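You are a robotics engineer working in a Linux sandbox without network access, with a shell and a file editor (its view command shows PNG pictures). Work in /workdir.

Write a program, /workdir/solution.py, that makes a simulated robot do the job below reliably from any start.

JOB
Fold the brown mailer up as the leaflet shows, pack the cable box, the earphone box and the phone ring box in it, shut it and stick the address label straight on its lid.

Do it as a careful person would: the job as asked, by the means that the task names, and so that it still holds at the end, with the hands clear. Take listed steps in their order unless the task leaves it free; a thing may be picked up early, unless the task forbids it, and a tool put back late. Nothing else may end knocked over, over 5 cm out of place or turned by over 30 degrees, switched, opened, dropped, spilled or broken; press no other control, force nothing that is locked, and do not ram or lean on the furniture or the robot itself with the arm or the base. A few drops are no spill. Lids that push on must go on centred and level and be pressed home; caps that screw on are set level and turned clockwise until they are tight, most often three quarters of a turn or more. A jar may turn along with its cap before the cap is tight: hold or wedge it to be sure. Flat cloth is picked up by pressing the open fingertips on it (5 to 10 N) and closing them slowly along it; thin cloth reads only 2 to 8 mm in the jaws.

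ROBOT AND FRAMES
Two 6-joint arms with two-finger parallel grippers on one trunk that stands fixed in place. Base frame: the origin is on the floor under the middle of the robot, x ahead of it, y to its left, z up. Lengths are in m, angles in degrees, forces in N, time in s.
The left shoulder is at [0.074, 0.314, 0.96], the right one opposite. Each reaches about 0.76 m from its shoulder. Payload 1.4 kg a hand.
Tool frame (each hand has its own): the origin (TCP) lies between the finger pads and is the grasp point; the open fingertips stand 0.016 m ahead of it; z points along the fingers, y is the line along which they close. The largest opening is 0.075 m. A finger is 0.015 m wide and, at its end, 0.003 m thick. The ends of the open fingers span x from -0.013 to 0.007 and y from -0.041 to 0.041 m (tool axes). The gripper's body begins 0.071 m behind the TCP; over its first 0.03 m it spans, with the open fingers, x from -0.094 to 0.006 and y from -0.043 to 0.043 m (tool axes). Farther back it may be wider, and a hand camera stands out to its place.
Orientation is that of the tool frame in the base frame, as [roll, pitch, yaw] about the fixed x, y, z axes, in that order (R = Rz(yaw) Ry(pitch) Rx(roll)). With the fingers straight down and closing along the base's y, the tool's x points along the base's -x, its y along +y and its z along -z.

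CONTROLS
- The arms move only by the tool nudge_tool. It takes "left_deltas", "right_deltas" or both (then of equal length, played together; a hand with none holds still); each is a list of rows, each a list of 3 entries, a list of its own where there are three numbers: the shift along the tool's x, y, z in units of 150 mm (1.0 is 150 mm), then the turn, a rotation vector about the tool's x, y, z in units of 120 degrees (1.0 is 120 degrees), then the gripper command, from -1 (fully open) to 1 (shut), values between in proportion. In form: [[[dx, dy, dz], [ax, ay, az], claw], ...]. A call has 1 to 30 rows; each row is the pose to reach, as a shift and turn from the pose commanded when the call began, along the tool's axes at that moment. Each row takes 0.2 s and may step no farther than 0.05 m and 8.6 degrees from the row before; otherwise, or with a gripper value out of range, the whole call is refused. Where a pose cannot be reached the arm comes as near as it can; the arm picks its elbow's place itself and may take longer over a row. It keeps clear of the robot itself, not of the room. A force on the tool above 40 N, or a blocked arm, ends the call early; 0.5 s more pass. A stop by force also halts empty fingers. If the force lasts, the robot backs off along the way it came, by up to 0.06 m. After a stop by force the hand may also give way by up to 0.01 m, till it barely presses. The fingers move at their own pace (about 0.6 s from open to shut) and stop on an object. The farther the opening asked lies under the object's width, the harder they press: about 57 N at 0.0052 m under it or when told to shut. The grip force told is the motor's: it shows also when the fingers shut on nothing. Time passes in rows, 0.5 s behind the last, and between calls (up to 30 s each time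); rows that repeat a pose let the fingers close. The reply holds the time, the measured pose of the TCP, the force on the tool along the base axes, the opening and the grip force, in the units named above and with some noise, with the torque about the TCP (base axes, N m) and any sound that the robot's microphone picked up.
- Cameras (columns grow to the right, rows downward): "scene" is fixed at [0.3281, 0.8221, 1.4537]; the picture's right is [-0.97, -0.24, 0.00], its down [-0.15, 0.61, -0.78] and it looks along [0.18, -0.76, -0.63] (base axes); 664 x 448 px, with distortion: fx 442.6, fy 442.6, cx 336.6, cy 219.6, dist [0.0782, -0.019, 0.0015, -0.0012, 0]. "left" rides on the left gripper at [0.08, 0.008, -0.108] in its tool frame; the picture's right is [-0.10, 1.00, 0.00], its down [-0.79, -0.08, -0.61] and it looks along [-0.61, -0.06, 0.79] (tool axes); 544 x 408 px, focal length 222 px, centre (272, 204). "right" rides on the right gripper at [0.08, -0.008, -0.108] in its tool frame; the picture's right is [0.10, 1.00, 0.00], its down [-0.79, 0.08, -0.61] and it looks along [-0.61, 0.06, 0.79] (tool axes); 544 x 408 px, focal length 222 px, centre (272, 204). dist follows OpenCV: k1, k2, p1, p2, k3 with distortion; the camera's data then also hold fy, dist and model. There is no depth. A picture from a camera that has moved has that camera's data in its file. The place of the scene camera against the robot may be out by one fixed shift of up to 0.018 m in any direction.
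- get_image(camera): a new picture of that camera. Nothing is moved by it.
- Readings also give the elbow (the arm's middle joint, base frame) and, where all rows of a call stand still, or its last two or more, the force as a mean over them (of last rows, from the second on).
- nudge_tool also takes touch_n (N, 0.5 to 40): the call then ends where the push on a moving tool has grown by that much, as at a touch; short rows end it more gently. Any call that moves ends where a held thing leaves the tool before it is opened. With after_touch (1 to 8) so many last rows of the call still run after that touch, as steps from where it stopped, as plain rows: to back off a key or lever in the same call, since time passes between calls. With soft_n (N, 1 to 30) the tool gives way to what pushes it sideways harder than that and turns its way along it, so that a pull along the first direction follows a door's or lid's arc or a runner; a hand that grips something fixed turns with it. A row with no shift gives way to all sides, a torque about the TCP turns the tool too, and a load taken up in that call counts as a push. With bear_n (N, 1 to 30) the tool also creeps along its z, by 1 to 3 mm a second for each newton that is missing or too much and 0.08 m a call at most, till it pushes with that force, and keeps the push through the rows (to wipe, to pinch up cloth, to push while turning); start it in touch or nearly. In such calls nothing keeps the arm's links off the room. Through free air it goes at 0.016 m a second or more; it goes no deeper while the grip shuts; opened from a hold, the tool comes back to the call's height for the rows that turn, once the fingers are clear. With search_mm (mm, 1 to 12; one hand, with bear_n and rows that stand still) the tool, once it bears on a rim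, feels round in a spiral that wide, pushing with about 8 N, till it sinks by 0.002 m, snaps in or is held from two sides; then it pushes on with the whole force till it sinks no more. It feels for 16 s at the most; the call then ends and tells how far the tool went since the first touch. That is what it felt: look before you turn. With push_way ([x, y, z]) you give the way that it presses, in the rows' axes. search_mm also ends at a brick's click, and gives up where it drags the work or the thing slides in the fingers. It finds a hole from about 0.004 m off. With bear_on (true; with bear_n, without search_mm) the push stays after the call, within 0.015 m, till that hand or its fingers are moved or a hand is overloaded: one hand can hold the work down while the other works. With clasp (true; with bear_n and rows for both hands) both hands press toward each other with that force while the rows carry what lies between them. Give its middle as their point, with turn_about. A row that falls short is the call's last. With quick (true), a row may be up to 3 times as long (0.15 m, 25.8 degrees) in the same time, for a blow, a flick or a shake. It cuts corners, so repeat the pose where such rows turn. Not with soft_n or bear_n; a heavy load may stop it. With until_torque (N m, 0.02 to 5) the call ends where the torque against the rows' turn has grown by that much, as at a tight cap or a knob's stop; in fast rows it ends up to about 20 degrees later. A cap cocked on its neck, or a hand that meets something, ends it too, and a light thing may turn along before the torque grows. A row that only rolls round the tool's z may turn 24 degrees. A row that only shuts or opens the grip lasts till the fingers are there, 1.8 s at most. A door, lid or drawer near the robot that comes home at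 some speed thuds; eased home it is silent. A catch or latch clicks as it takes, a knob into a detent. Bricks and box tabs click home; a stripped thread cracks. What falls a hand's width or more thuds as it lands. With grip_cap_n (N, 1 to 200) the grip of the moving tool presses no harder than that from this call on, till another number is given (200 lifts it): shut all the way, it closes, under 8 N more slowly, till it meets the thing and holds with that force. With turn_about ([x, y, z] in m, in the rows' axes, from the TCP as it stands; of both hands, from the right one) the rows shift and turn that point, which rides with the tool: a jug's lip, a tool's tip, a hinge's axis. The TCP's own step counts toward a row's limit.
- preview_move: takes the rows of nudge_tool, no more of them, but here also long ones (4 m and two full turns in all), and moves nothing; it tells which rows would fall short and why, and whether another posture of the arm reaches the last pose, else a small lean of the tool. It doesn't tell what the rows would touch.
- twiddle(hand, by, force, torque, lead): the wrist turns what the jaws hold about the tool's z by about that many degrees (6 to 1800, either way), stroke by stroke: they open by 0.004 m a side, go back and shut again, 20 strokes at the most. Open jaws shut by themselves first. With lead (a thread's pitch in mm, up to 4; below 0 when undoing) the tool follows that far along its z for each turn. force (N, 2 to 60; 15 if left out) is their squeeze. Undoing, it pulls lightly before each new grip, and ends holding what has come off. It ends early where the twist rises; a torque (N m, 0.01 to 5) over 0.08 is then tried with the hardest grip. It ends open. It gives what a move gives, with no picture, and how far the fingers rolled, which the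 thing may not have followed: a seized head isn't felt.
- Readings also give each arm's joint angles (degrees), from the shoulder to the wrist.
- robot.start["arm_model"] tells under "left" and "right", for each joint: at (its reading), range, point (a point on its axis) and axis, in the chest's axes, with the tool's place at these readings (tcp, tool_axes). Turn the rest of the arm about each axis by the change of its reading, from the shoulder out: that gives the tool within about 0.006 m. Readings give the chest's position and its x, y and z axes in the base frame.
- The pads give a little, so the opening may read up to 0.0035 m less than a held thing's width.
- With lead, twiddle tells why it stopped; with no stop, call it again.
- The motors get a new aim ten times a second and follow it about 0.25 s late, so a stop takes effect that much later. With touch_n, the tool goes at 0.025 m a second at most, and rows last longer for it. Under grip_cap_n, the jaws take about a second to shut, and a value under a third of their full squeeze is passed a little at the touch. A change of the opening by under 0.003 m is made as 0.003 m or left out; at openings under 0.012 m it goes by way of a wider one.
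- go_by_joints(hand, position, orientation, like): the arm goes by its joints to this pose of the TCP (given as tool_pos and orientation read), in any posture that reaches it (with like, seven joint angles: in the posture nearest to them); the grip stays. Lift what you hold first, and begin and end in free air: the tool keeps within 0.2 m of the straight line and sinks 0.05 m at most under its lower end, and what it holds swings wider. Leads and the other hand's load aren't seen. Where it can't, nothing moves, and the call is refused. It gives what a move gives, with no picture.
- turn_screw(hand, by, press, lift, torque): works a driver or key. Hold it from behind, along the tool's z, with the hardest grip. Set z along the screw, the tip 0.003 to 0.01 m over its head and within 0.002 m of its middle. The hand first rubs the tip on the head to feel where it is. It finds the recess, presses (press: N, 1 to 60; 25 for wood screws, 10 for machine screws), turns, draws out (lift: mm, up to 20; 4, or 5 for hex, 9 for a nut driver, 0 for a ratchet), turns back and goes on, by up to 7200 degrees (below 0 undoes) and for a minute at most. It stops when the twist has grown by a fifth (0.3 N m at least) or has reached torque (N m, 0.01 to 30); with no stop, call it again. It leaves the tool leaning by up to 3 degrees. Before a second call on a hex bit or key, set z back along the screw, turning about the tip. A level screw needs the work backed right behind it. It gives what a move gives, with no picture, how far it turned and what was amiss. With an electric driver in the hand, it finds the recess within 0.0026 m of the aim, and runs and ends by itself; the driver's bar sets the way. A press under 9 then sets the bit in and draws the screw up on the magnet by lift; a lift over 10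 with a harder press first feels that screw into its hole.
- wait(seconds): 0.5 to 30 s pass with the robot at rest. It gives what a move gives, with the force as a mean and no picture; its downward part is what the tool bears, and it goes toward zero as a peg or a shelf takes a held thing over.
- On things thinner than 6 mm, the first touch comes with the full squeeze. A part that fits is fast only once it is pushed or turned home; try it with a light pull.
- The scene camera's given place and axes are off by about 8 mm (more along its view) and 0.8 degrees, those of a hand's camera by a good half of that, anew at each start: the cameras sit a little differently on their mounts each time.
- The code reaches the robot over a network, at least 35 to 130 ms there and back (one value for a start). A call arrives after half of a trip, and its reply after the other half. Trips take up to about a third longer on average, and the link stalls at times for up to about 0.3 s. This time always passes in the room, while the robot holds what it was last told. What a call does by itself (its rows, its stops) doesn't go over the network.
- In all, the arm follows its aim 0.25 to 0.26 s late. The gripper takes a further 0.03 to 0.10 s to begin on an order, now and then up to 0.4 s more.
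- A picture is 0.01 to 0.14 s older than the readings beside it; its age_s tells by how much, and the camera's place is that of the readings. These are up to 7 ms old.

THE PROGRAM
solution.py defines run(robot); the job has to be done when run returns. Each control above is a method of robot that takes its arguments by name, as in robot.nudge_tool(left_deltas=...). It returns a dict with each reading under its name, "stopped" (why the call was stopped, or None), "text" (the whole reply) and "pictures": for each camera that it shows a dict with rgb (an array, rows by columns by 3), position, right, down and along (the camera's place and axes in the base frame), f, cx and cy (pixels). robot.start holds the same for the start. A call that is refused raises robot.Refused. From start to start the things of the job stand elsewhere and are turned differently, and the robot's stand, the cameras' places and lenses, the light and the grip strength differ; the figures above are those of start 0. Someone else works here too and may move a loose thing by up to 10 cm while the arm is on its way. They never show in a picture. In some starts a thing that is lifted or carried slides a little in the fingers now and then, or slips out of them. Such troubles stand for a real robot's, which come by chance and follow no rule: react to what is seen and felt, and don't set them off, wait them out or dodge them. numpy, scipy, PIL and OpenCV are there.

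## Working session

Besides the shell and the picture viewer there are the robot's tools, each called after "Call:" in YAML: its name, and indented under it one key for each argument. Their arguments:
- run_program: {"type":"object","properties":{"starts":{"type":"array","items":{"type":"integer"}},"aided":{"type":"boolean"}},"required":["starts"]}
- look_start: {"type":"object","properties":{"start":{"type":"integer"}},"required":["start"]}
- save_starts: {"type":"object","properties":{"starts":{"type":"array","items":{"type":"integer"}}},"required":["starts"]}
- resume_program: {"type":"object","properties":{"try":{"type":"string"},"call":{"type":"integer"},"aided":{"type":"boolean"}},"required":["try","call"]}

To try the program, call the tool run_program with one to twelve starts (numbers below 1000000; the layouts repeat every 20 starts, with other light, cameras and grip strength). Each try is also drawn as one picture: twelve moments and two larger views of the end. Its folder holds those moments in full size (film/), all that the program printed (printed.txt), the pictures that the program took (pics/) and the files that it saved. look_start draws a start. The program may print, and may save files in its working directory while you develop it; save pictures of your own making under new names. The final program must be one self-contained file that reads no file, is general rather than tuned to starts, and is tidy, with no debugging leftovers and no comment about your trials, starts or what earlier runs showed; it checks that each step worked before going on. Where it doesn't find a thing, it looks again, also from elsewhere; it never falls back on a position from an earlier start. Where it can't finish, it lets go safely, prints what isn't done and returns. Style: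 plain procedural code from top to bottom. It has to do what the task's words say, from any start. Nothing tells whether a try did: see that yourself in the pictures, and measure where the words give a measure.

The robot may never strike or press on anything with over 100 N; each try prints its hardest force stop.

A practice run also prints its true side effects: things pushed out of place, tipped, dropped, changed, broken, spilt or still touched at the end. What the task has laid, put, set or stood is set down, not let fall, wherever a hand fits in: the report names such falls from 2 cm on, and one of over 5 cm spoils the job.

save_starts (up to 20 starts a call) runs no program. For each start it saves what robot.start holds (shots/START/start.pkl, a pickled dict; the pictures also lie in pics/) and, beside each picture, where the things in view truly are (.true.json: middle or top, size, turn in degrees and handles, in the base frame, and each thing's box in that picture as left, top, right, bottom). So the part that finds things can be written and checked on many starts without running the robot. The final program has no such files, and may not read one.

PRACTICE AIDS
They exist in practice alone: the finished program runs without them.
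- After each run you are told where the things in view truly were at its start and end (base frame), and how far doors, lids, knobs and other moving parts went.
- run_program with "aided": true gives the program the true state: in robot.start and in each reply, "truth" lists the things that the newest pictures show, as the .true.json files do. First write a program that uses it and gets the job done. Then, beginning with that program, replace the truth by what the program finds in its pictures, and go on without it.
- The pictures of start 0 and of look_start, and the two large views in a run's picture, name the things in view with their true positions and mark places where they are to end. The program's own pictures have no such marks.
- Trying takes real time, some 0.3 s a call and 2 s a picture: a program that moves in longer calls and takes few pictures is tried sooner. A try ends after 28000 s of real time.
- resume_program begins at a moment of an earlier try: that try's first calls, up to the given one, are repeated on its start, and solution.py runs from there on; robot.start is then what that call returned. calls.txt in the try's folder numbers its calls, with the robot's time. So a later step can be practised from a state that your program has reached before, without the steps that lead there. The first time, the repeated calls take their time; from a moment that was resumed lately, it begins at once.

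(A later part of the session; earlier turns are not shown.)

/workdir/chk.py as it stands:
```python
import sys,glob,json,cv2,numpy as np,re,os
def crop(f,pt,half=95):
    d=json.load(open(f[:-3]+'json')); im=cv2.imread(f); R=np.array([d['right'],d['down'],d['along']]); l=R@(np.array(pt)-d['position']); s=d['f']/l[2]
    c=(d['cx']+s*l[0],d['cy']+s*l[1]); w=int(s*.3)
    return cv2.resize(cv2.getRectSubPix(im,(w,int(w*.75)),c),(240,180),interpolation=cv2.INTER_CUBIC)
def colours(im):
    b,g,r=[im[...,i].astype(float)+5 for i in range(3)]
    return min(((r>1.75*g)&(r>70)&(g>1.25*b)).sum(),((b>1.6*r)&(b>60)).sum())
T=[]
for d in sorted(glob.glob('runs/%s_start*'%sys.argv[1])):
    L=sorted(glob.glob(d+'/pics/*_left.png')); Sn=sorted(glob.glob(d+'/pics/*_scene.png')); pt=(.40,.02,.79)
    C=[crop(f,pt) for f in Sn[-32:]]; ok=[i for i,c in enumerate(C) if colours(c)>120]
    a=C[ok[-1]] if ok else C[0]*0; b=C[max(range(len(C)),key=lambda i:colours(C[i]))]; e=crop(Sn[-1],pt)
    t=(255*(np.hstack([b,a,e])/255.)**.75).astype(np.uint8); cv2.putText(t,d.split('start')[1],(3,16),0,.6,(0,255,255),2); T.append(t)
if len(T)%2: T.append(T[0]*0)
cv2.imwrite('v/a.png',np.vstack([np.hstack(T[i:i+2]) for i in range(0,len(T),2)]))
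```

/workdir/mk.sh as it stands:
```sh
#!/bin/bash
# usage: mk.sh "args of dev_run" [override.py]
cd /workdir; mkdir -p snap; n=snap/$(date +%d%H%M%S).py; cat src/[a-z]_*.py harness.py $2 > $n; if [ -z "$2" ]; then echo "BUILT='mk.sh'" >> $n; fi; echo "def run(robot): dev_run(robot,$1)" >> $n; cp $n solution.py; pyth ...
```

Call:
run_program:
  starts: [701,800,801,802,804,807,809,811,813,816,818,819]

```text
start 701: the program ran to its end; ended at 922 s after 1025 calls; force stops 0; side effects: none; picture: runs/140_start701/film.png
truly, at the start (base frame, m): brown mailer middle [0.418, 0.043, 0.751], turned -58.0 degrees; cable box middle [0.438, 0.452, 0.762], turned -22.0 degrees; brown mailer inside top [0.422, 0.045, 0.753], turned -58.0 degrees; earphone box middle [0.406, 0.381, 0.762], turned -30.0 degrees; phone ring box middle [0.373, 0.31, 0.762], turned -19.0 degrees; address label middle [0.454, -0.355, 0.825], turned -88.0 degrees; brown mailer left inner wall middle [0.323, 0.197, 0.751], turned to -0.0 degrees (shut 90.0, open 0.0); brown mailer left wall top middle [0.339, 0.17, 0.751], turned to -0.0 degrees (shut 90.0, open 0.0); picking tray middle [0.406, 0.381, 0.757], turned -25.0 degrees; brown mailer left back ear middle [0.429, 0.176, 0.751], turned to 0.0 degrees (shut 90.0, open 0.0); brown mailer left outer wall middle [0.356, 0.143, 0.751], turned to -0.0 degrees (shut 90.0, open 0.0); label feeder middle [0.498, -0.354, 0.787], turned -88.0 degrees; brown mailer left lid wing middle [0.502, 0.21, 0.751], turned to 0.0 degrees (shut 90.0, open 0.0); brown mailer left front ear middle [0.294, 0.092, 0.751], turned to -0.0 degrees (shut 90.0, open 0.0); brown mailer back wall middle [0.487, 0.085, 0.751], turned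 to -0.0 degrees (shut 90.0, open 0.0); left drawer of the table middle [0.448, 0.31, 0.655], slid to 0.0 (shut 0.0, open 0.31)
truly, at the end (base frame, m): address label middle [0.394, 0.032, 0.809], turned -99.0 degrees; picking tray middle [0.406, 0.389, 0.757], turned -24.0 degrees; brown mailer left wall top middle [0.407, 0.132, 0.81], turned to 87.6 degrees (shut 90.0, open 0.0); label feeder middle [0.498, -0.354, 0.787], turned -88.0 degrees; brown mailer left outer wall middle [0.407, 0.135, 0.781], turned to 89.5 degrees (shut 90.0, open 0.0); brown mailer left inner wall middle [0.406, 0.128, 0.782], turned to 91.7 degrees (shut 90.0, open 0.0); brown mailer left lid wing middle [0.406, 0.118, 0.787], turned to 103.3 degrees (shut 90.0, open 0.0); brown mailer right wall top middle [0.381, -0.037, 0.81], turned to 88.5 degrees (shut 90.0, open 0.0); brown mailer front wall middle [0.343, 0.055, 0.78], turned to 89.3 degrees (shut 90.0, open 0.0); brown mailer lid middle [0.394, 0.047, 0.807], turned to 91.5 degrees (shut 90.0, open 0.0); brown mailer right outer wall middle [0.38, -0.04, 0.781], turned to 89.5 degrees (shut 90.0, open 0.0); brown mailer right inner wall middle [0.381, -0.033, 0.782], turned to 90.8 degrees (shut 90.0, open 0.0); left drawer of the table middle [0.448, 0.31, 0.655], slid to 0.0 (shut 0.0, open 0.31); brown mailer back wall middle [0.444, 0.04, 0.781], turned to 91.2 degrees (shut 90.0, open 0.0)
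truly, parts that move: brown mailer left inner wall turns from 90 (shut) to 0 (open) degrees: -0 at the start, -0 to 107 on the way, 91.7 at the end; brown mailer left wall top turns from 90 (shut) to 0 (open) degrees: -0 at the start, -0.3 to 88.7 on the way, 87.6 at the end; brown mailer left back ear turns from 90 (shut) to 0 (open) degrees: 0 at the start, -77.4 to 172 on the way, 89.4 at the end; brown mailer left outer wall turns from 90 (shut) to 0 (open) degrees: -0 at the start, -3.6 to 90.8 on the way, 89.5 at the end; brown mailer left lid wing turns from 90 (shut) to 0 (open) degrees: 0 at the start, 0 to 172 on the way, 103.3 at the end; brown mailer left front ear turns from 90 (shut) to 0 (open) degrees: -0 at the start, -0 to 172 on the way, 89.4 at the end; brown mailer back wall turns from 90 (shut) to 0 (open) degrees: -0 at the start, -0 to 162.1 on the way, 91.2 at the end; left drawer of the table slides from 0 (shut) to 310 (open) mm: 0 at the start, 0 to 0 on the way, 0 at the end
survey, try 1: the leaflet was not found.
The mailer is folded, packed, shut and labelled.

start 800: the program ran to its end; ended at 977 s after 1020 calls; force stops 0; side effects: none; picture: runs/140_start800/film.png
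truly, at the start (base frame, m): brown mailer middle [0.441, 0.009, 0.751], turned -123.0 degrees; cable box middle [0.463, 0.318, 0.762], turned 149.0 degrees; brown mailer inside top [0.445, 0.007, 0.753], turned -123.0 degrees; earphone box middle [0.507, 0.383, 0.762], turned 141.0 degrees; phone ring box middle [0.55, 0.448, 0.762], turned 152.0 degrees; address label middle [0.511, -0.315, 0.825], turned -90.0 degrees; brown mailer left front ear middle [0.433, 0.142, 0.751], turned to -0.0 degrees (shut 90.0, open 0.0); brown mailer front wall middle [0.374, 0.052, 0.751], turned to 0.0 degrees (shut 90.0, open 0.0); brown mailer left outer wall middle [0.505, 0.108, 0.751], turned to -0.0 degrees (shut 90.0, open 0.0); brown mailer left wall top middle [0.523, 0.135, 0.751], turned to -0.0 degrees (shut 90.0, open 0.0); brown mailer left inner wall middle [0.54, 0.161, 0.751], turned to -0.0 degrees (shut 90.0, open 0.0); picking tray middle [0.507, 0.383, 0.757], turned 146.0 degrees; brown mailer right front ear middle [0.317, -0.038, 0.751], turned to -0.0 degrees (shut 90.0, open 0.0); label feeder middle [0.555, -0.315, 0.787], turned -90.0 degrees; brown mailer right inner wall middle [0.343, -0.143, 0.751], turned to 0.0 degrees (shut 90.0, open 0.0); brown mailer left back ear middle [0.566, 0.056, 0.751], turned to 0.0 degrees (shut 90.0, open 0.0)
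truly, at the end (base frame, m): address label middle [0.418, 0.033, 0.809], turned -97.0 degrees; brown mailer left wall top middle [0.426, 0.132, 0.81], turned to 86.8 degrees (shut 90.0, open 0.0); brown mailer left outer wall middle [0.427, 0.135, 0.781], turned to 89.5 degrees (shut 90.0, open 0.0); brown mailer left inner wall middle [0.426, 0.128, 0.782], turned to 92.5 degrees (shut 90.0, open 0.0); brown mailer left lid wing middle [0.426, 0.119, 0.787], turned to 103.3 degrees (shut 90.0, open 0.0); picking tray middle [0.508, 0.384, 0.757], turned 146.0 degrees; label feeder middle [0.555, -0.315, 0.787], turned -90.0 degrees; brown mailer front wall middle [0.364, 0.054, 0.78], turned to 89.3 degrees (shut 90.0, open 0.0); brown mailer lid middle [0.416, 0.048, 0.807], turned to 91.5 degrees (shut 90.0, open 0.0); brown mailer right wall top middle [0.405, -0.037, 0.81], turned to 89.2 degrees (shut 90.0, open 0.0); brown mailer right outer wall middle [0.405, -0.04, 0.781], turned to 89.5 degrees (shut 90.0, open 0.0); brown mailer right inner wall middle [0.406, -0.033, 0.781], turned to 90.1 degrees (shut 90.0, open 0.0); brown mailer back wall middle [0.466, 0.041, 0.781], turned to 91.2 degrees (shut 90.0, open 0.0); left drawer of the table middle [0.498, 0.31, 0.655], slid to 0.0 (shut 0.0, open 0.31); right drawer of the table middle [0.498, -0.29, 0.655], slid to 0.0 (shut 0.0, open 0.31)
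truly, parts that move: brown mailer left front ear turns from 90 (shut) to 0 (open) degrees: -0 at the start, -1.1 to 172 on the way, 89.4 at the end; brown mailer front wall turns from 90 (shut) to 0 (open) degrees: 0 at the start, 0 to 96.9 on the way, 89.3 at the end; brown mailer left outer wall turns from 90 (shut) to 0 (open) degrees: -0 at the start, -3.7 to 90.7 on the way, 89.5 at the end; brown mailer left wall top turns from 90 (shut) to 0 (open) degrees: -0 at the start, -0.3 to 90.2 on the way, 86.8 at the end; brown mailer left inner wall turns from 90 (shut) to 0 (open) degrees: -0 at the start, -0 to 110.9 on the way, 92.5 at the end; brown mailer right front ear turns from 90 (shut) to 0 (open) degrees: -0 at the start, -0.6 to 172 on the way, 89.5 at the end; brown mailer right inner wall turns from 90 (shut) to 0 (open) degrees: 0 at the start, 0 to 106 on the way, 90.1 at the end; brown mailer left back ear turns from 90 (shut) to 0 (open) degrees: 0 at the start, -76.5 to 162.6 on the way, 89.5 at the end
The mailer is folded, packed, shut and labelled.

start 801: the program ran to its end; ended at 900 s after 1045 calls; force stops 0; side effects: none; picture: runs/140_start801/film.png
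truly, at the start (base frame, m): brown mailer middle [0.418, 0.043, 0.751], turned -58.0 degrees; cable box middle [0.438, 0.452, 0.762], turned -22.0 degrees; brown mailer inside top [0.422, 0.045, 0.753], turned -58.0 degrees; earphone box middle [0.406, 0.381, 0.762], turned -30.0 degrees; phone ring box middle [0.373, 0.31, 0.762], turned -19.0 degrees; address label middle [0.454, -0.355, 0.825], turned -88.0 degrees; brown mailer left inner wall middle [0.323, 0.197, 0.751], turned to -0.0 degrees (shut 90.0, open 0.0); brown mailer left wall top middle [0.339, 0.17, 0.751], turned to -0.0 degrees (shut 90.0, open 0.0); label feeder middle [0.498, -0.354, 0.787], turned -88.0 degrees; brown mailer left outer wall middle [0.356, 0.143, 0.751], turned to -0.0 degrees (shut 90.0, open 0.0); brown mailer left back ear middle [0.429, 0.176, 0.751], turned to 0.0 degrees (shut 90.0, open 0.0); brown mailer left front ear middle [0.294, 0.092, 0.751], turned to -0.0 degrees (shut 90.0, open 0.0); picking tray middle [0.406, 0.381, 0.757], turned -25.0 degrees; brown mailer left lid wing middle [0.502, 0.21, 0.751], turned to 0.0 degrees (shut 90.0, open 0.0); brown mailer back wall middle [0.487, 0.085, 0.751], turned to -0.0 degrees (shut 90.0, open 0.0); brown mailer front wall middle [0.35, 0.0, 0.751], turned to 0.0 degrees (shut 90.0, open 0.0)
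truly, at the end (base frame, m): address label middle [0.403, 0.024, 0.809], turned -97.0 degrees; picking tray middle [0.406, 0.39, 0.757], turned -24.0 degrees; label feeder middle [0.499, -0.354, 0.787], turned -87.0 degrees; brown mailer left wall top middle [0.409, 0.122, 0.81], turned to 88.5 degrees (shut 90.0, open 0.0); brown mailer left outer wall middle [0.409, 0.126, 0.781], turned to 89.5 degrees (shut 90.0, open 0.0); brown mailer left inner wall middle [0.409, 0.118, 0.782], turned to 90.8 degrees (shut 90.0, open 0.0); brown mailer left lid wing middle [0.409, 0.109, 0.787], turned to 103.3 degrees (shut 90.0, open 0.0); brown mailer right wall top middle [0.391, -0.047, 0.81], turned to 89.8 degrees (shut 90.0, open 0.0); brown mailer right outer wall middle [0.39, -0.051, 0.781], turned to 89.5 degrees (shut 90.0, open 0.0); brown mailer front wall middle [0.348, 0.043, 0.78], turned to 89.3 degrees (shut 90.0, open 0.0); brown mailer right inner wall middle [0.391, -0.043, 0.781], turned to 89.5 degrees (shut 90.0, open 0.0); brown mailer lid middle [0.4, 0.037, 0.807], turned to 91.5 degrees (shut 90.0, open 0.0); brown mailer back wall middle [0.45, 0.032, 0.781], turned to 91.2 degrees (shut 90.0, open 0.0)
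truly, parts that move: brown mailer left inner wall turns from 90 (shut) to 0 (open) degrees: -0 at the start, -0 to 100.7 on the way, 90.8 at the end; brown mailer left wall top turns from 90 (shut) to 0 (open) degrees: -0 at the start, -0.3 to 93.1 on the way, 88.5 at the end; brown mailer left outer wall turns from 90 (shut) to 0 (open) degrees: -0 at the start, -3.6 to 90.9 on the way, 89.5 at the end; brown mailer left back ear turns from 90 (shut) to 0 (open) degrees: 0 at the start, -77.7 to 172 on the way, 89.4 at the end; brown mailer left front ear turns from 90 (shut) to 0 (open) degrees: -0 at the start, -0 to 172 on the way, 89.4 at the end; brown mailer left lid wing turns from 90 (shut) to 0 (open) degrees: 0 at the start, 0 to 172 on the way, 103.3 at the end; brown mailer back wall turns from 90 (shut) to 0 (open) degrees: -0 at the start, -0 to 162.2 on the way, 91.2 at the end; brown mailer front wall turns from 90 (shut) to 0 (open) degrees: 0 at the start, 0 to 97.3 on the way, 89.3 at the end
survey, try 1: the leaflet was not found.
The mailer is folded, packed, shut and labelled.

start 802: the program ran to its end; ended at 893 s after 994 calls; force stops 0; side effects: none; picture: runs/140_start802/film.png
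truly, at the start (base frame, m): brown mailer middle [0.359, 0.029, 0.751], turned -118.0 degrees; cable box middle [0.357, 0.289, 0.762], turned 142.0 degrees; brown mailer inside top [0.362, 0.027, 0.753], turned -118.0 degrees; earphone box middle [0.408, 0.349, 0.762], turned 134.0 degrees; phone ring box middle [0.459, 0.408, 0.762], turned 145.0 degrees; address label middle [0.461, -0.365, 0.825], turned -90.0 degrees; brown mailer right outer wall middle [0.304, -0.075, 0.751], turned to -0.0 degrees (shut 90.0, open 0.0); brown mailer right front ear middle [0.239, -0.029, 0.751], turned to -0.0 degrees (shut 90.0, open 0.0); brown mailer right wall top middle [0.289, -0.104, 0.751], turned to -0.0 degrees (shut 90.0, open 0.0); brown mailer right inner wall middle [0.275, -0.132, 0.751], turned to -0.0 degrees (shut 90.0, open 0.0); brown mailer right back ear middle [0.379, -0.103, 0.751], turned to 0.0 degrees (shut 90.0, open 0.0); brown mailer front wall middle [0.288, 0.066, 0.751], turned to 0.0 degrees (shut 90.0, open 0.0); brown mailer left front ear middle [0.338, 0.161, 0.751], turned to -0.0 degrees (shut 90.0, open 0.0); brown mailer back wall middle [0.43, -0.008, 0.751], turned to -0.0 degrees (shut 90.0, open 0.0); brown mailer right lid wing middle [0.455, -0.132, 0.751], turned to 0.0 degrees (shut 90.0, open 0.0); brown mailer left outer wall middle [0.413, 0.133, 0.751], turned to -0.0 degrees (shut 90.0, open 0.0)
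truly, at the end (base frame, m): address label middle [0.413, 0.019, 0.81], turned -98.0 degrees; picking tray middle [0.395, 0.358, 0.757], turned 133.0 degrees; label feeder middle [0.505, -0.365, 0.787], turned -90.0 degrees; brown mailer left wall top middle [0.419, 0.121, 0.81], turned to 85.7 degrees (shut 90.0, open 0.0); brown mailer left outer wall middle [0.419, 0.124, 0.781], turned to 89.5 degrees (shut 90.0, open 0.0); brown mailer left inner wall middle [0.418, 0.117, 0.782], turned to 93.5 degrees (shut 90.0, open 0.0); brown mailer left lid wing middle [0.418, 0.108, 0.787], turned to 103.3 degrees (shut 90.0, open 0.0); brown mailer right wall top middle [0.401, -0.048, 0.81], turned to 90.2 degrees (shut 90.0, open 0.0); brown mailer right outer wall middle [0.401, -0.052, 0.781], turned to 89.5 degrees (shut 90.0, open 0.0); brown mailer front wall middle [0.358, 0.042, 0.78], turned to 89.3 degrees (shut 90.0, open 0.0); brown mailer right inner wall middle [0.402, -0.045, 0.781], turned to 89.1 degrees (shut 90.0, open 0.0); brown mailer lid middle [0.41, 0.036, 0.807], turned to 91.5 degrees (shut 90.0, open 0.0); right drawer of the table middle [0.448, -0.34, 0.655], slid to 0.0 (shut 0.0, open 0.31); left drawer of the table middle [0.448, 0.26, 0.655], slid to 0.0 (shut 0.0, open 0.31); brown mailer back wall middle [0.461, 0.031, 0.781], turned to 91.2 degrees (shut 90.0, open 0.0)
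truly, parts that move: brown mailer right outer wall turns from 90 (shut) to 0 (open) degrees: -0 at the start, -0 to 90.3 on the way, 89.5 at the end; brown mailer right front ear turns from 90 (shut) to 0 (open) degrees: -0 at the start, -1.5 to 172 on the way, 89.4 at the end; brown mailer right wall top turns from 90 (shut) to 0 (open) degrees: -0 at the start, -0 to 98.3 on the way, 90.2 at the end; brown mailer right inner wall turns from 90 (shut) to 0 (open) degrees: -0 at the start, -0 to 105.3 on the way, 89.1 at the end; brown mailer right back ear turns from 90 (shut) to 0 (open) degrees: 0 at the start, -76.7 to 172 on the way, 89.4 at the end; brown mailer front wall turns from 90 (shut) to 0 (open) degrees: 0 at the start, 0 to 97.6 on the way, 89.3 at the end; brown mailer left front ear turns from 90 (shut) to 0 (open) degrees: -0 at the start, -0 to 172 on the way, 89.4 at the end; brown mailer back wall turns from 90 (shut) to 0 (open) degrees: -0 at the start, -0 to 162 on the way, 91.2 at the end
The mailer is folded, packed, shut and labelled.

start 804: the program ran to its end; ended at 217 s after 246 calls; force stops 1, the hardest at 40 N; side effects: none; picture: runs/140_start804/film.png
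truly, at the start (base frame, m): brown mailer middle [0.274, -0.079, 0.751], turned -81.0 degrees; cable box middle [0.29, 0.231, 0.762], turned 160.0 degrees; brown mailer inside top [0.278, -0.079, 0.753], turned -81.0 degrees; earphone box middle [0.321, 0.303, 0.762], turned 152.0 degrees; phone ring box middle [0.352, 0.375, 0.762], turned 163.0 degrees; address label middle [0.361, -0.415, 0.825], turned -90.0 degrees; brown mailer back wall middle [0.353, -0.067, 0.751], turned to -0.0 degrees (shut 90.0, open 0.0); brown mailer right back ear middle [0.369, -0.173, 0.751], turned to 0.0 degrees (shut 90.0, open 0.0); picking tray middle [0.321, 0.303, 0.757], turned 157.0 degrees; brown mailer right outer wall middle [0.292, -0.196, 0.751], turned to -0.0 degrees (shut 90.0, open 0.0); brown mailer right wall top middle [0.297, -0.227, 0.751], turned to -0.0 degrees (shut 90.0, open 0.0); brown mailer front wall middle [0.195, -0.092, 0.751], turned to 0.0 degrees (shut 90.0, open 0.0); brown mailer right front ear middle [0.213, -0.198, 0.751], turned to -0.0 degrees (shut 90.0, open 0.0); brown mailer lid middle [0.431, -0.054, 0.751], turned to -0.0 degrees (shut 90.0, open 0.0); brown mailer right lid wing middle [0.447, -0.151, 0.751], turned to 0.0 degrees (shut 90.0, open 0.0); brown mailer right inner wall middle [0.302, -0.259, 0.751], turned to -0.0 degrees (shut 90.0, open 0.0)
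truly, at the end (base frame, m): brown mailer middle [0.244, -0.054, 0.752], turned -122.0 degrees; cable box middle [0.29, 0.232, 0.762], turned 160.0 degrees; brown mailer inside top [0.248, -0.056, 0.753], turned -122.0 degrees; earphone box middle [0.321, 0.303, 0.762], turned 152.0 degrees; phone ring box middle [0.352, 0.375, 0.762], turned 163.0 degrees; address label middle [0.361, -0.415, 0.825], turned -90.0 degrees; brown mailer right lid wing middle [0.319, -0.217, 0.797], turned to -0.0 degrees (shut 90.0, open 0.0); picking tray middle [0.321, 0.303, 0.757], turned 157.0 degrees; label feeder middle [0.405, -0.415, 0.787], turned -90.0 degrees; brown mailer right back ear middle [0.252, -0.186, 0.763], turned to -1.5 degrees (shut 90.0, open 0.0); brown mailer tuck flap middle [0.429, -0.169, 0.829], turned to 1.3 degrees (shut 90.0, open 0.0); brown mailer lid middle [0.371, -0.133, 0.797], turned to -0.3 degrees (shut 90.0, open 0.0); brown mailer right inner wall middle [0.148, -0.208, 0.752], turned to 0.0 degrees (shut 90.0, open 0.0); brown mailer right wall top middle [0.165, -0.181, 0.752], turned to 0.0 degrees (shut 90.0, open 0.0); brown mailer right outer wall middle [0.182, -0.154, 0.752], turned to -0.0 degrees (shut 90.0, open 0.0); brown mailer back wall middle [0.31, -0.095, 0.764], turned to 25.2 degrees (shut 90.0, open 0.0)
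truly, parts that move: brown mailer back wall turns from 90 (shut) to 0 (open) degrees: -0 at the start, -0 to 58.7 on the way, 25.2 at the end; brown mailer right back ear turns from 90 (shut) to 0 (open) degrees: 0 at the start, -1.5 to 0 on the way, -1.5 at the end; brown mailer right outer wall turns from 90 (shut) to 0 (open) degrees: -0 at the start, -0 to 0.1 on the way, -0 at the end; brown mailer right wall top turns from 90 (shut) to 0 (open) degrees: -0 at the start, -0.1 to -0 on the way, 0 at the end; brown mailer front wall turns from 90 (shut) to 0 (open) degrees: 0 at the start, 0 to 1.4 on the way, 1.1 at the end; brown mailer right front ear turns from 90 (shut) to 0 (open) degrees: -0 at the start, -0 to -0 on the way, 0 at the end; brown mailer lid turns from 90 (shut) to 0 (open) degrees: -0 at the start, -1.9 to 11.5 on the way, -0.3 at the end; brown mailer right lid wing turns from 90 (shut) to 0 (open) degrees: 0 at the start, 0 to 0 on the way, -0 at the end
push_flap, try 1: a move was stopped: stopped in row 12 (left hand): the force on the tool passed its limit at 40 N (the readings are from after the stop); the commanded pose is now the measured one.
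push_flap, try 2: a move was stopped: out of reach.
push_flap, try 3: a move was stopped: out of reach.
push_flap, try 4: a move was stopped: out of reach.
push_flap, try 5: a move was stopped: out of reach.
Not done: push flap, fold back, fold front, press walls, fold ears left, crease side left, roll side left, fold ears right, crease side right, roll side right, ready box, pack cable box, pack earphone box, pack phone ring box, ready lid, fold flap, fold wing right, fold wing left, shut lid, stick label

start 807: the program ran to its end; ended at 880 s after 976 calls; force stops 0; side effects: none; picture: runs/140_start807/film.png
truly, at the start (base frame, m): brown mailer middle [0.306, 0.012, 0.751], turned -93.0 degrees; cable box middle [0.475, 0.304, 0.762], turned -140.0 degrees; brown mailer inside top [0.31, 0.011, 0.753], turned -93.0 degrees; earphone box middle [0.428, 0.366, 0.762], turned -148.0 degrees; phone ring box middle [0.381, 0.428, 0.762], turned -137.0 degrees; address label middle [0.411, -0.315, 0.825], turned -90.0 degrees; brown mailer front wall middle [0.226, 0.015, 0.751], turned to 0.0 degrees (shut 90.0, open 0.0); brown mailer right front ear middle [0.223, -0.092, 0.751], turned to -0.0 degrees (shut 90.0, open 0.0); brown mailer right outer wall middle [0.301, -0.106, 0.751], turned to -0.0 degrees (shut 90.0, open 0.0); brown mailer left inner wall middle [0.314, 0.193, 0.751], turned to -0.0 degrees (shut 90.0, open 0.0); brown mailer back wall middle [0.387, 0.008, 0.751], turned to -0.0 degrees (shut 90.0, open 0.0); picking tray middle [0.428, 0.366, 0.757], turned -143.0 degrees; brown mailer left front ear middle [0.232, 0.122, 0.751], turned to -0.0 degrees (shut 90.0, open 0.0); brown mailer left outer wall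 middle [0.312, 0.129, 0.751], turned to -0.0 degrees (shut 90.0, open 0.0); brown mailer right wall top middle [0.3, -0.138, 0.751], turned to -0.0 degrees (shut 90.0, open 0.0); brown mailer left wall top middle [0.313, 0.161, 0.751], turned to -0.0 degrees (shut 90.0, open 0.0)
truly, at the end (base frame, m): address label middle [0.403, 0.03, 0.809], turned -97.0 degrees; label feeder middle [0.455, -0.315, 0.787], turned -90.0 degrees; picking tray middle [0.428, 0.367, 0.757], turned -143.0 degrees; brown mailer left wall top middle [0.412, 0.129, 0.81], turned to 88.3 degrees (shut 90.0, open 0.0); brown mailer left outer wall middle [0.412, 0.132, 0.781], turned to 89.5 degrees (shut 90.0, open 0.0); brown mailer left inner wall middle [0.412, 0.125, 0.782], turned to 91.0 degrees (shut 90.0, open 0.0); brown mailer left lid wing middle [0.412, 0.116, 0.787], turned to 103.3 degrees (shut 90.0, open 0.0); brown mailer front wall middle [0.351, 0.05, 0.78], turned to 89.3 degrees (shut 90.0, open 0.0); brown mailer right wall top middle [0.392, -0.04, 0.81], turned to 88.5 degrees (shut 90.0, open 0.0); brown mailer lid middle [0.403, 0.044, 0.807], turned to 91.5 degrees (shut 90.0, open 0.0); brown mailer right outer wall middle [0.392, -0.044, 0.781], turned to 89.5 degrees (shut 90.0, open 0.0); brown mailer right inner wall middle [0.393, -0.037, 0.782], turned to 90.8 degrees (shut 90.0, open 0.0); brown mailer back wall middle [0.453, 0.038, 0.781], turned to 91.2 degrees (shut 90.0, open 0.0)
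truly, parts that move: brown mailer front wall turns from 90 (shut) to 0 (open) degrees: 0 at the start, 0 to 97.4 on the way, 89.3 at the end; brown mailer right front ear turns from 90 (shut) to 0 (open) degrees: -0 at the start, -0.7 to 171.9 on the way, 89.4 at the end; brown mailer right outer wall turns from 90 (shut) to 0 (open) degrees: -0 at the start, -0 to 90.2 on the way, 89.5 at the end; brown mailer left inner wall turns from 90 (shut) to 0 (open) degrees: -0 at the start, -0 to 111 on the way, 91 at the end; brown mailer back wall turns from 90 (shut) to 0 (open) degrees: -0 at the start, -0 to 162.1 on the way, 91.2 at the end; brown mailer left front ear turns from 90 (shut) to 0 (open) degrees: -0 at the start, -0 to 172 on the way, 89.4 at the end; brown mailer left outer wall turns from 90 (shut) to 0 (open) degrees: -0 at the start, -4.5 to 90.8 on the way, 89.5 at the end; brown mailer right wall top turns from 90 (shut) to 0 (open) degrees: -0 at the start, -0 to 97.8 on the way, 88.5 at the end
The mailer is folded, packed, shut and labelled.

start 809: the program ran to its end; ended at 860 s after 1020 calls; force stops 0; side effects: none; picture: runs/140_start809/film.png
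truly, at the start (base frame, m): brown mailer middle [0.324, -0.079, 0.751], turned -93.0 degrees; cable box middle [0.395, 0.192, 0.762], turned -175.0 degrees; brown mailer inside top [0.328, -0.079, 0.753], turned -93.0 degrees; earphone box middle [0.392, 0.27, 0.762], turned 177.0 degrees; phone ring box middle [0.39, 0.348, 0.762], turned -172.0 degrees; address label middle [0.411, -0.415, 0.825], turned -90.0 degrees; brown mailer right outer wall middle [0.317, -0.196, 0.751], turned to -0.0 degrees (shut 90.0, open 0.0); brown mailer front wall middle [0.244, -0.074, 0.751], turned to 0.0 degrees (shut 90.0, open 0.0); brown mailer left inner wall middle [0.334, 0.102, 0.751], turned to -0.0 degrees (shut 90.0, open 0.0); picking tray middle [0.392, 0.27, 0.757], turned -178.0 degrees; brown mailer back wall middle [0.404, -0.084, 0.751], turned to -0.0 degrees (shut 90.0, open 0.0); brown mailer right front ear middle [0.239, -0.182, 0.751], turned to -0.0 degrees (shut 90.0, open 0.0); brown mailer right back ear middle [0.397, -0.191, 0.751], turned to 0.0 degrees (shut 90.0, open 0.0); brown mailer right wall top middle [0.315, -0.229, 0.751], turned to -0.0 degrees (shut 90.0, open 0.0); brown mailer left wall top middle [0.332, 0.071, 0.751], turned to -0.0 degrees (shut 90.0, open 0.0); brown mailer right inner wall middle [0.313, -0.26, 0.751], turned to -0.0 degrees (shut 90.0, open 0.0)
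truly, at the end (base frame, m): address label middle [0.418, 0.017, 0.809], turned -93.0 degrees; picking tray middle [0.392, 0.27, 0.757], turned -178.0 degrees; label feeder middle [0.455, -0.415, 0.787], turned -90.0 degrees; brown mailer left wall top middle [0.422, 0.116, 0.81], turned to 84.5 degrees (shut 90.0, open 0.0); brown mailer left outer wall middle [0.422, 0.12, 0.781], turned to 89.5 degrees (shut 90.0, open 0.0); brown mailer left inner wall middle [0.422, 0.112, 0.782], turned to 94.8 degrees (shut 90.0, open 0.0); brown mailer left lid wing middle [0.422, 0.103, 0.787], turned to 103.3 degrees (shut 90.0, open 0.0); brown mailer right wall top middle [0.407, -0.054, 0.809], turned to 91.0 degrees (shut 90.0, open 0.0); brown mailer right outer wall middle [0.407, -0.057, 0.781], turned to 89.5 degrees (shut 90.0, open 0.0); brown mailer right inner wall middle [0.407, -0.05, 0.781], turned to 88.2 degrees (shut 90.0, open 0.0); brown mailer front wall middle [0.363, 0.036, 0.78], turned to 89.3 degrees (shut 90.0, open 0.0); brown mailer lid middle [0.415, 0.031, 0.807], turned to 91.5 degrees (shut 90.0, open 0.0); brown mailer back wall middle [0.465, 0.027, 0.781], turned to 91.2 degrees (shut 90.0, open 0.0)
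truly, parts that move: brown mailer right outer wall turns from 90 (shut) to 0 (open) degrees: -0 at the start, -0 to 90.7 on the way, 89.5 at the end; brown mailer front wall turns from 90 (shut) to 0 (open) degrees: 0 at the start, -1 to 98.4 on the way, 89.3 at the end; brown mailer left inner wall turns from 90 (shut) to 0 (open) degrees: -0 at the start, -0 to 107.6 on the way, 94.8 at the end; brown mailer back wall turns from 90 (shut) to 0 (open) degrees: -0 at the start, -0 to 161.8 on the way, 91.2 at the end; brown mailer right front ear turns from 90 (shut) to 0 (open) degrees: -0 at the start, -1.5 to 172 on the way, 89.5 at the end; brown mailer right back ear turns from 90 (shut) to 0 (open) degrees: 0 at the start, -76.1 to 172 on the way, 89.4 at the end; brown mailer right wall top turns from 90 (shut) to 0 (open) degrees: -0 at the start, -0 to 98.6 on the way, 91 at the end; brown mailer left wall top turns from 90 (shut) to 0 (open) degrees: -0 at the start, -0.2 to 84.6 on the way, 84.5 at the end
The mailer is folded, packed, shut and labelled.

start 811: the program ran to its end; ended at 834 s after 962 calls; force stops 0; side effects: none; picture: runs/140_start811/film.png
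truly, at the start (base frame, m): brown mailer middle [0.341, 0.075, 0.751], turned -102.0 degrees; cable box middle [0.5, 0.383, 0.762], turned -115.0 degrees; brown mailer inside top [0.345, 0.075, 0.753], turned -102.0 degrees; earphone box middle [0.431, 0.42, 0.762], turned -123.0 degrees; phone ring box middle [0.362, 0.457, 0.762], turned -112.0 degrees; address label middle [0.461, -0.265, 0.825], turned -90.0 degrees; brown mailer right front ear middle [0.241, -0.013, 0.751], turned to -0.0 degrees (shut 90.0, open 0.0); brown mailer right outer wall middle [0.316, -0.039, 0.751], turned to -0.0 degrees (shut 90.0, open 0.0); brown mailer right wall top middle [0.31, -0.071, 0.751], turned to -0.0 degrees (shut 90.0, open 0.0); brown mailer right inner wall middle [0.303, -0.102, 0.751], turned to -0.0 degrees (shut 90.0, open 0.0); brown mailer left inner wall middle [0.379, 0.253, 0.751], turned to -0.0 degrees (shut 90.0, open 0.0); brown mailer front wall middle [0.263, 0.092, 0.751], turned to -0.0 degrees (shut 90.0, open 0.0); picking tray middle [0.431, 0.42, 0.757], turned -118.0 degrees; brown mailer left wall top middle [0.372, 0.222, 0.751], turned to -0.0 degrees (shut 90.0, open 0.0); brown mailer right back ear middle [0.396, -0.046, 0.751], turned to 0.0 degrees (shut 90.0, open 0.0); brown mailer left outer wall middle [0.366, 0.19, 0.751], turned to -0.0 degrees (shut 90.0, open 0.0)
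truly, at the end (base frame, m): address label middle [0.404, 0.052, 0.809], turned -99.0 degrees; brown mailer left wall top middle [0.417, 0.149, 0.81], turned to 87.2 degrees (shut 90.0, open 0.0); picking tray middle [0.431, 0.42, 0.757], turned -118.0 degrees; brown mailer left outer wall middle [0.417, 0.152, 0.781], turned to 89.5 degrees (shut 90.0, open 0.0); brown mailer left inner wall middle [0.416, 0.145, 0.782], turned to 92.1 degrees (shut 90.0, open 0.0); brown mailer left lid wing middle [0.416, 0.136, 0.787], turned to 103.3 degrees (shut 90.0, open 0.0); label feeder middle [0.505, -0.265, 0.787], turned -90.0 degrees; brown mailer front wall middle [0.353, 0.073, 0.78], turned to 89.3 degrees (shut 90.0, open 0.0); brown mailer lid middle [0.404, 0.065, 0.807], turned to 91.5 degrees (shut 90.0, open 0.0); brown mailer back wall middle [0.454, 0.057, 0.781], turned to 91.2 degrees (shut 90.0, open 0.0); brown mailer right wall top middle [0.391, -0.019, 0.809], turned to 91.7 degrees (shut 90.0, open 0.0); brown mailer right outer wall middle [0.39, -0.023, 0.781], turned to 89.5 degrees (shut 90.0, open 0.0); brown mailer right inner wall middle [0.392, -0.016, 0.781], turned to 87.6 degrees (shut 90.0, open 0.0)
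truly, parts that move: brown mailer right front ear turns from 90 (shut) to 0 (open) degrees: -0 at the start, -1.3 to 172 on the way, 89.4 at the end; brown mailer right outer wall turns from 90 (shut) to 0 (open) degrees: -0 at the start, -0 to 90.7 on the way, 89.5 at the end; brown mailer right wall top turns from 90 (shut) to 0 (open) degrees: -0 at the start, -0 to 98.8 on the way, 91.7 at the end; brown mailer right inner wall turns from 90 (shut) to 0 (open) degrees: -0 at the start, -0 to 98.6 on the way, 87.6 at the end; brown mailer left inner wall turns from 90 (shut) to 0 (open) degrees: -0 at the start, -0 to 101.9 on the way, 92.1 at the end; brown mailer front wall turns from 90 (shut) to 0 (open) degrees: -0 at the start, -0 to 97.9 on the way, 89.3 at the end; brown mailer left wall top turns from 90 (shut) to 0 (open) degrees: -0 at the start, -0.2 to 89.5 on the way, 87.2 at the end; brown mailer right back ear turns from 90 (shut) to 0 (open) degrees: 0 at the start, -77.7 to 172 on the way, 89.4 at the end
The mailer is folded, packed, shut and labelled.

start 813: the program ran to its end; ended at 895 s after 1006 calls; force stops 0; side effects: none; picture: runs/140_start813/film.png
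truly, at the start (base frame, m): brown mailer middle [0.286, -0.081, 0.751], turned -104.0 degrees; cable box middle [0.338, 0.367, 0.762], turned 55.0 degrees; brown mailer inside top [0.29, -0.082, 0.753], turned -104.0 degrees; earphone box middle [0.4, 0.32, 0.762], turned 47.0 degrees; phone ring box middle [0.462, 0.272, 0.762], turned 58.0 degrees; address label middle [0.361, -0.415, 0.825], turned -90.0 degrees; brown mailer left inner wall middle [0.329, 0.095, 0.751], turned to -0.0 degrees (shut 90.0, open 0.0); brown mailer left wall top middle [0.322, 0.064, 0.751], turned to -0.0 degrees (shut 90.0, open 0.0); brown mailer left outer wall middle [0.314, 0.033, 0.751], turned to -0.0 degrees (shut 90.0, open 0.0); brown mailer left front ear middle [0.235, 0.042, 0.751], turned to -0.0 degrees (shut 90.0, open 0.0); brown mailer front wall middle [0.208, -0.062, 0.751], turned to 0.0 degrees (shut 90.0, open 0.0); brown mailer left back ear middle [0.388, 0.004, 0.751], turned to 0.0 degrees (shut 90.0, open 0.0); brown mailer back wall middle [0.364, -0.1, 0.751], turned to -0.0 degrees (shut 90.0, open 0.0); brown mailer right front ear middle [0.183, -0.166, 0.751], turned to -0.0 degrees (shut 90.0, open 0.0); brown mailer right outer wall middle [0.257, -0.195, 0.751], turned to -0.0 degrees (shut 90.0, open 0.0); brown mailer right back ear middle [0.336, -0.204, 0.751], turned to 0.0 degrees (shut 90.0, open 0.0)
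truly, at the end (base frame, m): address label middle [0.404, 0.023, 0.809], turned -92.0 degrees; label feeder middle [0.405, -0.415, 0.787], turned -90.0 degrees; picking tray middle [0.405, 0.327, 0.757], turned 56.0 degrees; brown mailer left wall top middle [0.406, 0.122, 0.81], turned to 86.5 degrees (shut 90.0, open 0.0); brown mailer left outer wall middle [0.407, 0.125, 0.781], turned to 89.5 degrees (shut 90.0, open 0.0); brown mailer left inner wall middle [0.406, 0.118, 0.782], turned to 92.7 degrees (shut 90.0, open 0.0); brown mailer left lid wing middle [0.406, 0.109, 0.787], turned to 103.3 degrees (shut 90.0, open 0.0); brown mailer right wall top middle [0.392, -0.048, 0.81], turned to 86.8 degrees (shut 90.0, open 0.0); brown mailer front wall middle [0.348, 0.041, 0.78], turned to 89.3 degrees (shut 90.0, open 0.0); brown mailer right outer wall middle [0.392, -0.051, 0.781], turned to 89.5 degrees (shut 90.0, open 0.0); brown mailer lid middle [0.4, 0.037, 0.807], turned to 91.5 degrees (shut 90.0, open 0.0); brown mailer right inner wall middle [0.393, -0.044, 0.782], turned to 92.5 degrees (shut 90.0, open 0.0); brown mailer back wall middle [0.45, 0.033, 0.781], turned to 91.2 degrees (shut 90.0, open 0.0)
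truly, parts that move: brown mailer left inner wall turns from 90 (shut) to 0 (open) degrees: -0 at the start, -0 to 106.5 on the way, 92.7 at the end; brown mailer left wall top turns from 90 (shut) to 0 (open) degrees: -0 at the start, -0.2 to 88.2 on the way, 86.5 at the end; brown mailer left outer wall turns from 90 (shut) to 0 (open) degrees: -0 at the start, -0.3 to 90.8 on the way, 89.5 at the end; brown mailer left front ear turns from 90 (shut) to 0 (open) degrees: -0 at the start, -0 to 172 on the way, 89.4 at the end; brown mailer front wall turns from 90 (shut) to 0 (open) degrees: 0 at the start, -1.6 to 96.8 on the way, 89.3 at the end; brown mailer left back ear turns from 90 (shut) to 0 (open) degrees: 0 at the start, -44 to 172 on the way, 89.5 at the end; brown mailer back wall turns from 90 (shut) to 0 (open) degrees: -0 at the start, -0 to 162 on the way, 91.2 at the end; brown mailer right front ear turns from 90 (shut) to 0 (open) degrees: -0 at the start, -0.1 to 172 on the way, 89.4 at the end
The mailer is folded, packed, shut and labelled.

start 816: the program ran to its end; ended at 863 s after 1002 calls; force stops 0; side effects: none; picture: runs/140_start816/film.png
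truly, at the start (base frame, m): brown mailer middle [0.361, -0.014, 0.751], turned -67.0 degrees; cable box middle [0.418, 0.333, 0.762], turned 79.0 degrees; brown mailer inside top [0.364, -0.013, 0.753], turned -67.0 degrees; earphone box middle [0.494, 0.314, 0.762], turned 71.0 degrees; phone ring box middle [0.57, 0.296, 0.762], turned 82.0 degrees; address label middle [0.454, -0.407, 0.825], turned -103.0 degrees; label feeder middle [0.497, -0.417, 0.787], turned -103.0 degrees; brown mailer right front ear middle [0.331, -0.144, 0.751], turned to -0.0 degrees (shut 90.0, open 0.0); brown mailer right inner wall middle [0.433, -0.181, 0.751], turned to -0.0 degrees (shut 90.0, open 0.0); right drawer of the table middle [0.448, -0.34, 0.655], slid to 0.0 (shut 0.0, open 0.31); brown mailer right wall top middle [0.42, -0.152, 0.751], turned to -0.0 degrees (shut 90.0, open 0.0); brown mailer right outer wall middle [0.407, -0.122, 0.751], turned to -0.0 degrees (shut 90.0, open 0.0); picking tray middle [0.494, 0.314, 0.757], turned 76.0 degrees; brown mailer left inner wall middle [0.289, 0.152, 0.751], turned to -0.0 degrees (shut 90.0, open 0.0); brown mailer front wall middle [0.287, -0.046, 0.751], turned to 0.0 degrees (shut 90.0, open 0.0); brown mailer left wall top middle [0.301, 0.123, 0.751], turned to -0.0 degrees (shut 90.0, open 0.0)
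truly, at the end (base frame, m): address label middle [0.409, 0.009, 0.809], turned -103.0 degrees; brown mailer left wall top middle [0.424, 0.108, 0.81], turned to 84.2 degrees (shut 90.0, open 0.0); picking tray middle [0.494, 0.314, 0.757], turned 76.0 degrees; label feeder middle [0.497, -0.417, 0.787], turned -103.0 degrees; brown mailer left outer wall middle [0.425, 0.111, 0.781], turned to 89.5 degrees (shut 90.0, open 0.0); brown mailer left inner wall middle [0.423, 0.104, 0.782], turned to 95.1 degrees (shut 90.0, open 0.0); brown mailer left lid wing middle [0.423, 0.095, 0.787], turned to 103.3 degrees (shut 90.0, open 0.0); brown mailer right wall top middle [0.394, -0.06, 0.81], turned to 89.4 degrees (shut 90.0, open 0.0); brown mailer front wall middle [0.358, 0.033, 0.78], turned to 89.3 degrees (shut 90.0, open 0.0); brown mailer right outer wall middle [0.393, -0.063, 0.781], turned to 89.5 degrees (shut 90.0, open 0.0); brown mailer lid middle [0.409, 0.024, 0.807], turned to 91.5 degrees (shut 90.0, open 0.0); brown mailer right inner wall middle [0.395, -0.056, 0.781], turned to 89.9 degrees (shut 90.0, open 0.0); left drawer of the table middle [0.448, 0.26, 0.655], slid to 0.0 (shut 0.0, open 0.31); right drawer of the table middle [0.448, -0.34, 0.655], slid to 0.0 (shut 0.0, open 0.31); brown mailer back wall middle [0.459, 0.015, 0.781], turned to 91.2 degrees (shut 90.0, open 0.0)
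truly, parts that move: brown mailer right front ear turns from 90 (shut) to 0 (open) degrees: -0 at the start, -1.5 to 171.8 on the way, 89.4 at the end; brown mailer right inner wall turns from 90 (shut) to 0 (open) degrees: -0 at the start, -0 to 110.8 on the way, 89.9 at the end; right drawer of the table slides from 0 (shut) to 310 (open) mm: 0 at the start, 0 to 0 on the way, 0 at the end; brown mailer right wall top turns from 90 (shut) to 0 (open) degrees: -0 at the start, -0 to 98.8 on the way, 89.4 at the end; brown mailer right outer wall turns from 90 (shut) to 0 (open) degrees: -0 at the start, -0 to 90.5 on the way, 89.5 at the end; brown mailer left inner wall turns from 90 (shut) to 0 (open) degrees: -0 at the start, -0 to 108.4 on the way, 95.1 at the end; brown mailer front wall turns from 90 (shut) to 0 (open) degrees: 0 at the start, -0.1 to 96.4 on the way, 89.3 at the end; brown mailer left wall top turns from 90 (shut) to 0 (open) degrees: -0 at the start, -0.2 to 88 on the way, 84.2 at the end
The mailer is folded, packed, shut and labelled.

start 818: the program ran to its end; ended at 942 s after 1093 calls; force stops 0; side effects: none; picture: runs/140_start818/film.png
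truly, at the start (base frame, m): brown mailer middle [0.229, -0.068, 0.751], turned -92.0 degrees; cable box middle [0.383, 0.415, 0.762], turned 9.0 degrees; brown mailer inside top [0.233, -0.068, 0.753], turned -92.0 degrees; earphone box middle [0.391, 0.338, 0.762], turned 1.0 degrees; phone ring box middle [0.399, 0.26, 0.762], turned 12.0 degrees; address label middle [0.361, -0.365, 0.825], turned -90.0 degrees; brown mailer back wall middle [0.309, -0.07, 0.751], turned to -0.0 degrees (shut 90.0, open 0.0); brown mailer left inner wall middle [0.233, 0.114, 0.751], turned to -0.0 degrees (shut 90.0, open 0.0); brown mailer left back ear middle [0.31, 0.038, 0.751], turned to 0.0 degrees (shut 90.0, open 0.0); brown mailer left wall top middle [0.233, 0.082, 0.751], turned to -0.0 degrees (shut 90.0, open 0.0); brown mailer lid middle [0.388, -0.072, 0.751], turned to -0.0 degrees (shut 90.0, open 0.0); brown mailer left outer wall middle [0.232, 0.05, 0.751], turned to -0.0 degrees (shut 90.0, open 0.0); brown mailer right back ear middle [0.305, -0.177, 0.751], turned to 0.0 degrees (shut 90.0, open 0.0); picking tray middle [0.391, 0.338, 0.757], turned 6.0 degrees; brown mailer front wall middle [0.148, -0.065, 0.751], turned to -0.0 degrees (shut 90.0, open 0.0); brown mailer left lid wing middle [0.391, 0.026, 0.751], turned to 0.0 degrees (shut 90.0, open 0.0)
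truly, at the end (base frame, m): address label middle [0.401, 0.035, 0.809], turned -89.0 degrees; label feeder middle [0.405, -0.365, 0.787], turned -90.0 degrees; picking tray middle [0.391, 0.338, 0.757], turned 6.0 degrees; brown mailer left wall top middle [0.4, 0.134, 0.81], turned to 83.9 degrees (shut 90.0, open 0.0); brown mailer left outer wall middle [0.4, 0.137, 0.781], turned to 89.5 degrees (shut 90.0, open 0.0); brown mailer left inner wall middle [0.4, 0.13, 0.782], turned to 95.3 degrees (shut 90.0, open 0.0); brown mailer left lid wing middle [0.401, 0.121, 0.787], turned to 103.3 degrees (shut 90.0, open 0.0); brown mailer right wall top middle [0.397, -0.036, 0.809], turned to 92.4 degrees (shut 90.0, open 0.0); brown mailer right outer wall middle [0.397, -0.04, 0.781], turned to 89.5 degrees (shut 90.0, open 0.0); brown mailer right inner wall middle [0.397, -0.033, 0.781], turned to 86.9 degrees (shut 90.0, open 0.0); brown mailer front wall middle [0.347, 0.05, 0.78], turned to 89.3 degrees (shut 90.0, open 0.0); brown mailer lid middle [0.399, 0.049, 0.807], turned to 91.5 degrees (shut 90.0, open 0.0); brown mailer back wall middle [0.449, 0.048, 0.781], turned to 91.2 degrees (shut 90.0, open 0.0)
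truly, parts that move: brown mailer back wall turns from 90 (shut) to 0 (open) degrees: -0 at the start, -0 to 161.9 on the way, 91.2 at the end; brown mailer left inner wall turns from 90 (shut) to 0 (open) degrees: -0 at the start, -0 to 109 on the way, 95.3 at the end; brown mailer left back ear turns from 90 (shut) to 0 (open) degrees: 0 at the start, -43.7 to 172 on the way, 89.4 at the end; brown mailer left wall top turns from 90 (shut) to 0 (open) degrees: -0 at the start, -0.1 to 87.7 on the way, 83.9 at the end; brown mailer lid turns from 90 (shut) to 0 (open) degrees: -0 at the start, -1.9 to 91.5 on the way, 91.5 at the end; brown mailer left outer wall turns from 90 (shut) to 0 (open) degrees: -0 at the start, -4.1 to 90.8 on the way, 89.5 at the end; brown mailer right back ear turns from 90 (shut) to 0 (open) degrees: 0 at the start, -76.4 to 172 on the way, 89.4 at the end; brown mailer front wall turns from 90 (shut) to 0 (open) degrees: -0 at the start, -0 to 98.3 on the way, 89.3 at the end
stick_label, try 1: the mailer does not lie square.
The mailer is folded, packed, shut and labelled.

start 819: the program ran to its end; ended at 863 s after 998 calls; force stops 0; side effects: none; picture: runs/140_start819/film.png
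truly, at the start (base frame, m): brown mailer middle [0.311, 0.054, 0.751], turned -80.0 degrees; cable box middle [0.373, 0.35, 0.762], turned 155.0 degrees; brown mailer inside top [0.314, 0.055, 0.753], turned -80.0 degrees; earphone box middle [0.41, 0.419, 0.762], turned 147.0 degrees; phone ring box middle [0.446, 0.488, 0.762], turned 158.0 degrees; address label middle [0.406, -0.354, 0.825], turned -91.0 degrees; brown mailer front wall middle [0.232, 0.04, 0.751], turned to 0.0 degrees (shut 90.0, open 0.0); brown mailer right front ear middle [0.251, -0.066, 0.751], turned to -0.0 degrees (shut 90.0, open 0.0); brown mailer right outer wall middle [0.331, -0.062, 0.751], turned to -0.0 degrees (shut 90.0, open 0.0); brown mailer back wall middle [0.39, 0.068, 0.751], turned to -0.0 degrees (shut 90.0, open 0.0); brown mailer left front ear middle [0.214, 0.146, 0.751], turned to -0.0 degrees (shut 90.0, open 0.0); brown mailer right wall top middle [0.336, -0.094, 0.751], turned to -0.0 degrees (shut 90.0, open 0.0); brown mailer left outer wall middle [0.29, 0.17, 0.751], turned to -0.0 degrees (shut 90.0, open 0.0); brown mailer right back ear middle [0.407, -0.038, 0.751], turned to 0.0 degrees (shut 90.0, open 0.0); brown mailer right inner wall middle [0.342, -0.125, 0.751], turned to -0.0 degrees (shut 90.0, open 0.0); brown mailer left wall top middle [0.285, 0.201, 0.751], turned to -0.0 degrees (shut 90.0, open 0.0)
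truly, at the end (base frame, m): address label middle [0.396, 0.012, 0.809], turned -98.0 degrees; label feeder middle [0.45, -0.355, 0.787], turned -91.0 degrees; picking tray middle [0.41, 0.419, 0.757], turned 152.0 degrees; brown mailer left wall top middle [0.409, 0.112, 0.81], turned to 83.6 degrees (shut 90.0, open 0.0); brown mailer left outer wall middle [0.409, 0.116, 0.781], turned to 89.6 degrees (shut 90.0, open 0.0); brown mailer left inner wall middle [0.408, 0.109, 0.782], turned to 95.6 degrees (shut 90.0, open 0.0); brown mailer left lid wing middle [0.408, 0.099, 0.787], turned to 103.3 degrees (shut 90.0, open 0.0); brown mailer right wall top middle [0.384, -0.056, 0.81], turned to 89.2 degrees (shut 90.0, open 0.0); brown mailer right outer wall middle [0.383, -0.06, 0.781], turned to 89.5 degrees (shut 90.0, open 0.0); brown mailer front wall middle [0.345, 0.036, 0.78], turned to 89.3 degrees (shut 90.0, open 0.0); brown mailer right inner wall middle [0.384, -0.052, 0.781], turned to 90.0 degrees (shut 90.0, open 0.0); brown mailer lid middle [0.397, 0.028, 0.807], turned to 91.5 degrees (shut 90.0, open 0.0); brown mailer back wall middle [0.446, 0.021, 0.781], turned to 91.2 degrees (shut 90.0, open 0.0)
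truly, parts that move: brown mailer front wall turns from 90 (shut) to 0 (open) degrees: 0 at the start, -0.1 to 96.8 on the way, 89.3 at the end; brown mailer right front ear turns from 90 (shut) to 0 (open) degrees: -0 at the start, -1.5 to 171.6 on the way, 89.5 at the end; brown mailer right outer wall turns from 90 (shut) to 0 (open) degrees: -0 at the start, -0 to 90.5 on the way, 89.5 at the end; brown mailer back wall turns from 90 (shut) to 0 (open) degrees: -0 at the start, -0 to 162.3 on the way, 91.2 at the end; brown mailer left front ear turns from 90 (shut) to 0 (open) degrees: -0 at the start, -1.5 to 172 on the way, 89.5 at the end; brown mailer right wall top turns from 90 (shut) to 0 (open) degrees: -0 at the start, -0.1 to 98.8 on the way, 89.2 at the end; brown mailer left outer wall turns from 90 (shut) to 0 (open) degrees: -0 at the start, -3.6 to 90.6 on the way, 89.6 at the end; brown mailer right back ear turns from 90 (shut) to 0 (open) degrees: 0 at the start, -77.9 to 172 on the way, 89.4 at the end
The mailer is folded, packed, shut and labelled.
```

```bash
cd /workdir; python3 chk.py 140; cp v/a.png v/chk140.png; ./mk.sh 5,True; sed -n 90,120p harness.py
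```

```text
        checkpoint(min(last+1,len(STEPS)),'end')
    except Trouble as e: print('TROUBLE',D.step,e,[f.name for f in traceback.extract_tb(e.__traceback__)][1:5]); pictures(*CAMERAS); give_up()
    finally: pickle.dump(D.shots,open('shots.pkl','wb')); print('real %.0f s, began %s'%(time.time()-t0,time.strftime('%H:%M:%S',time.gmtime(t0))))
```

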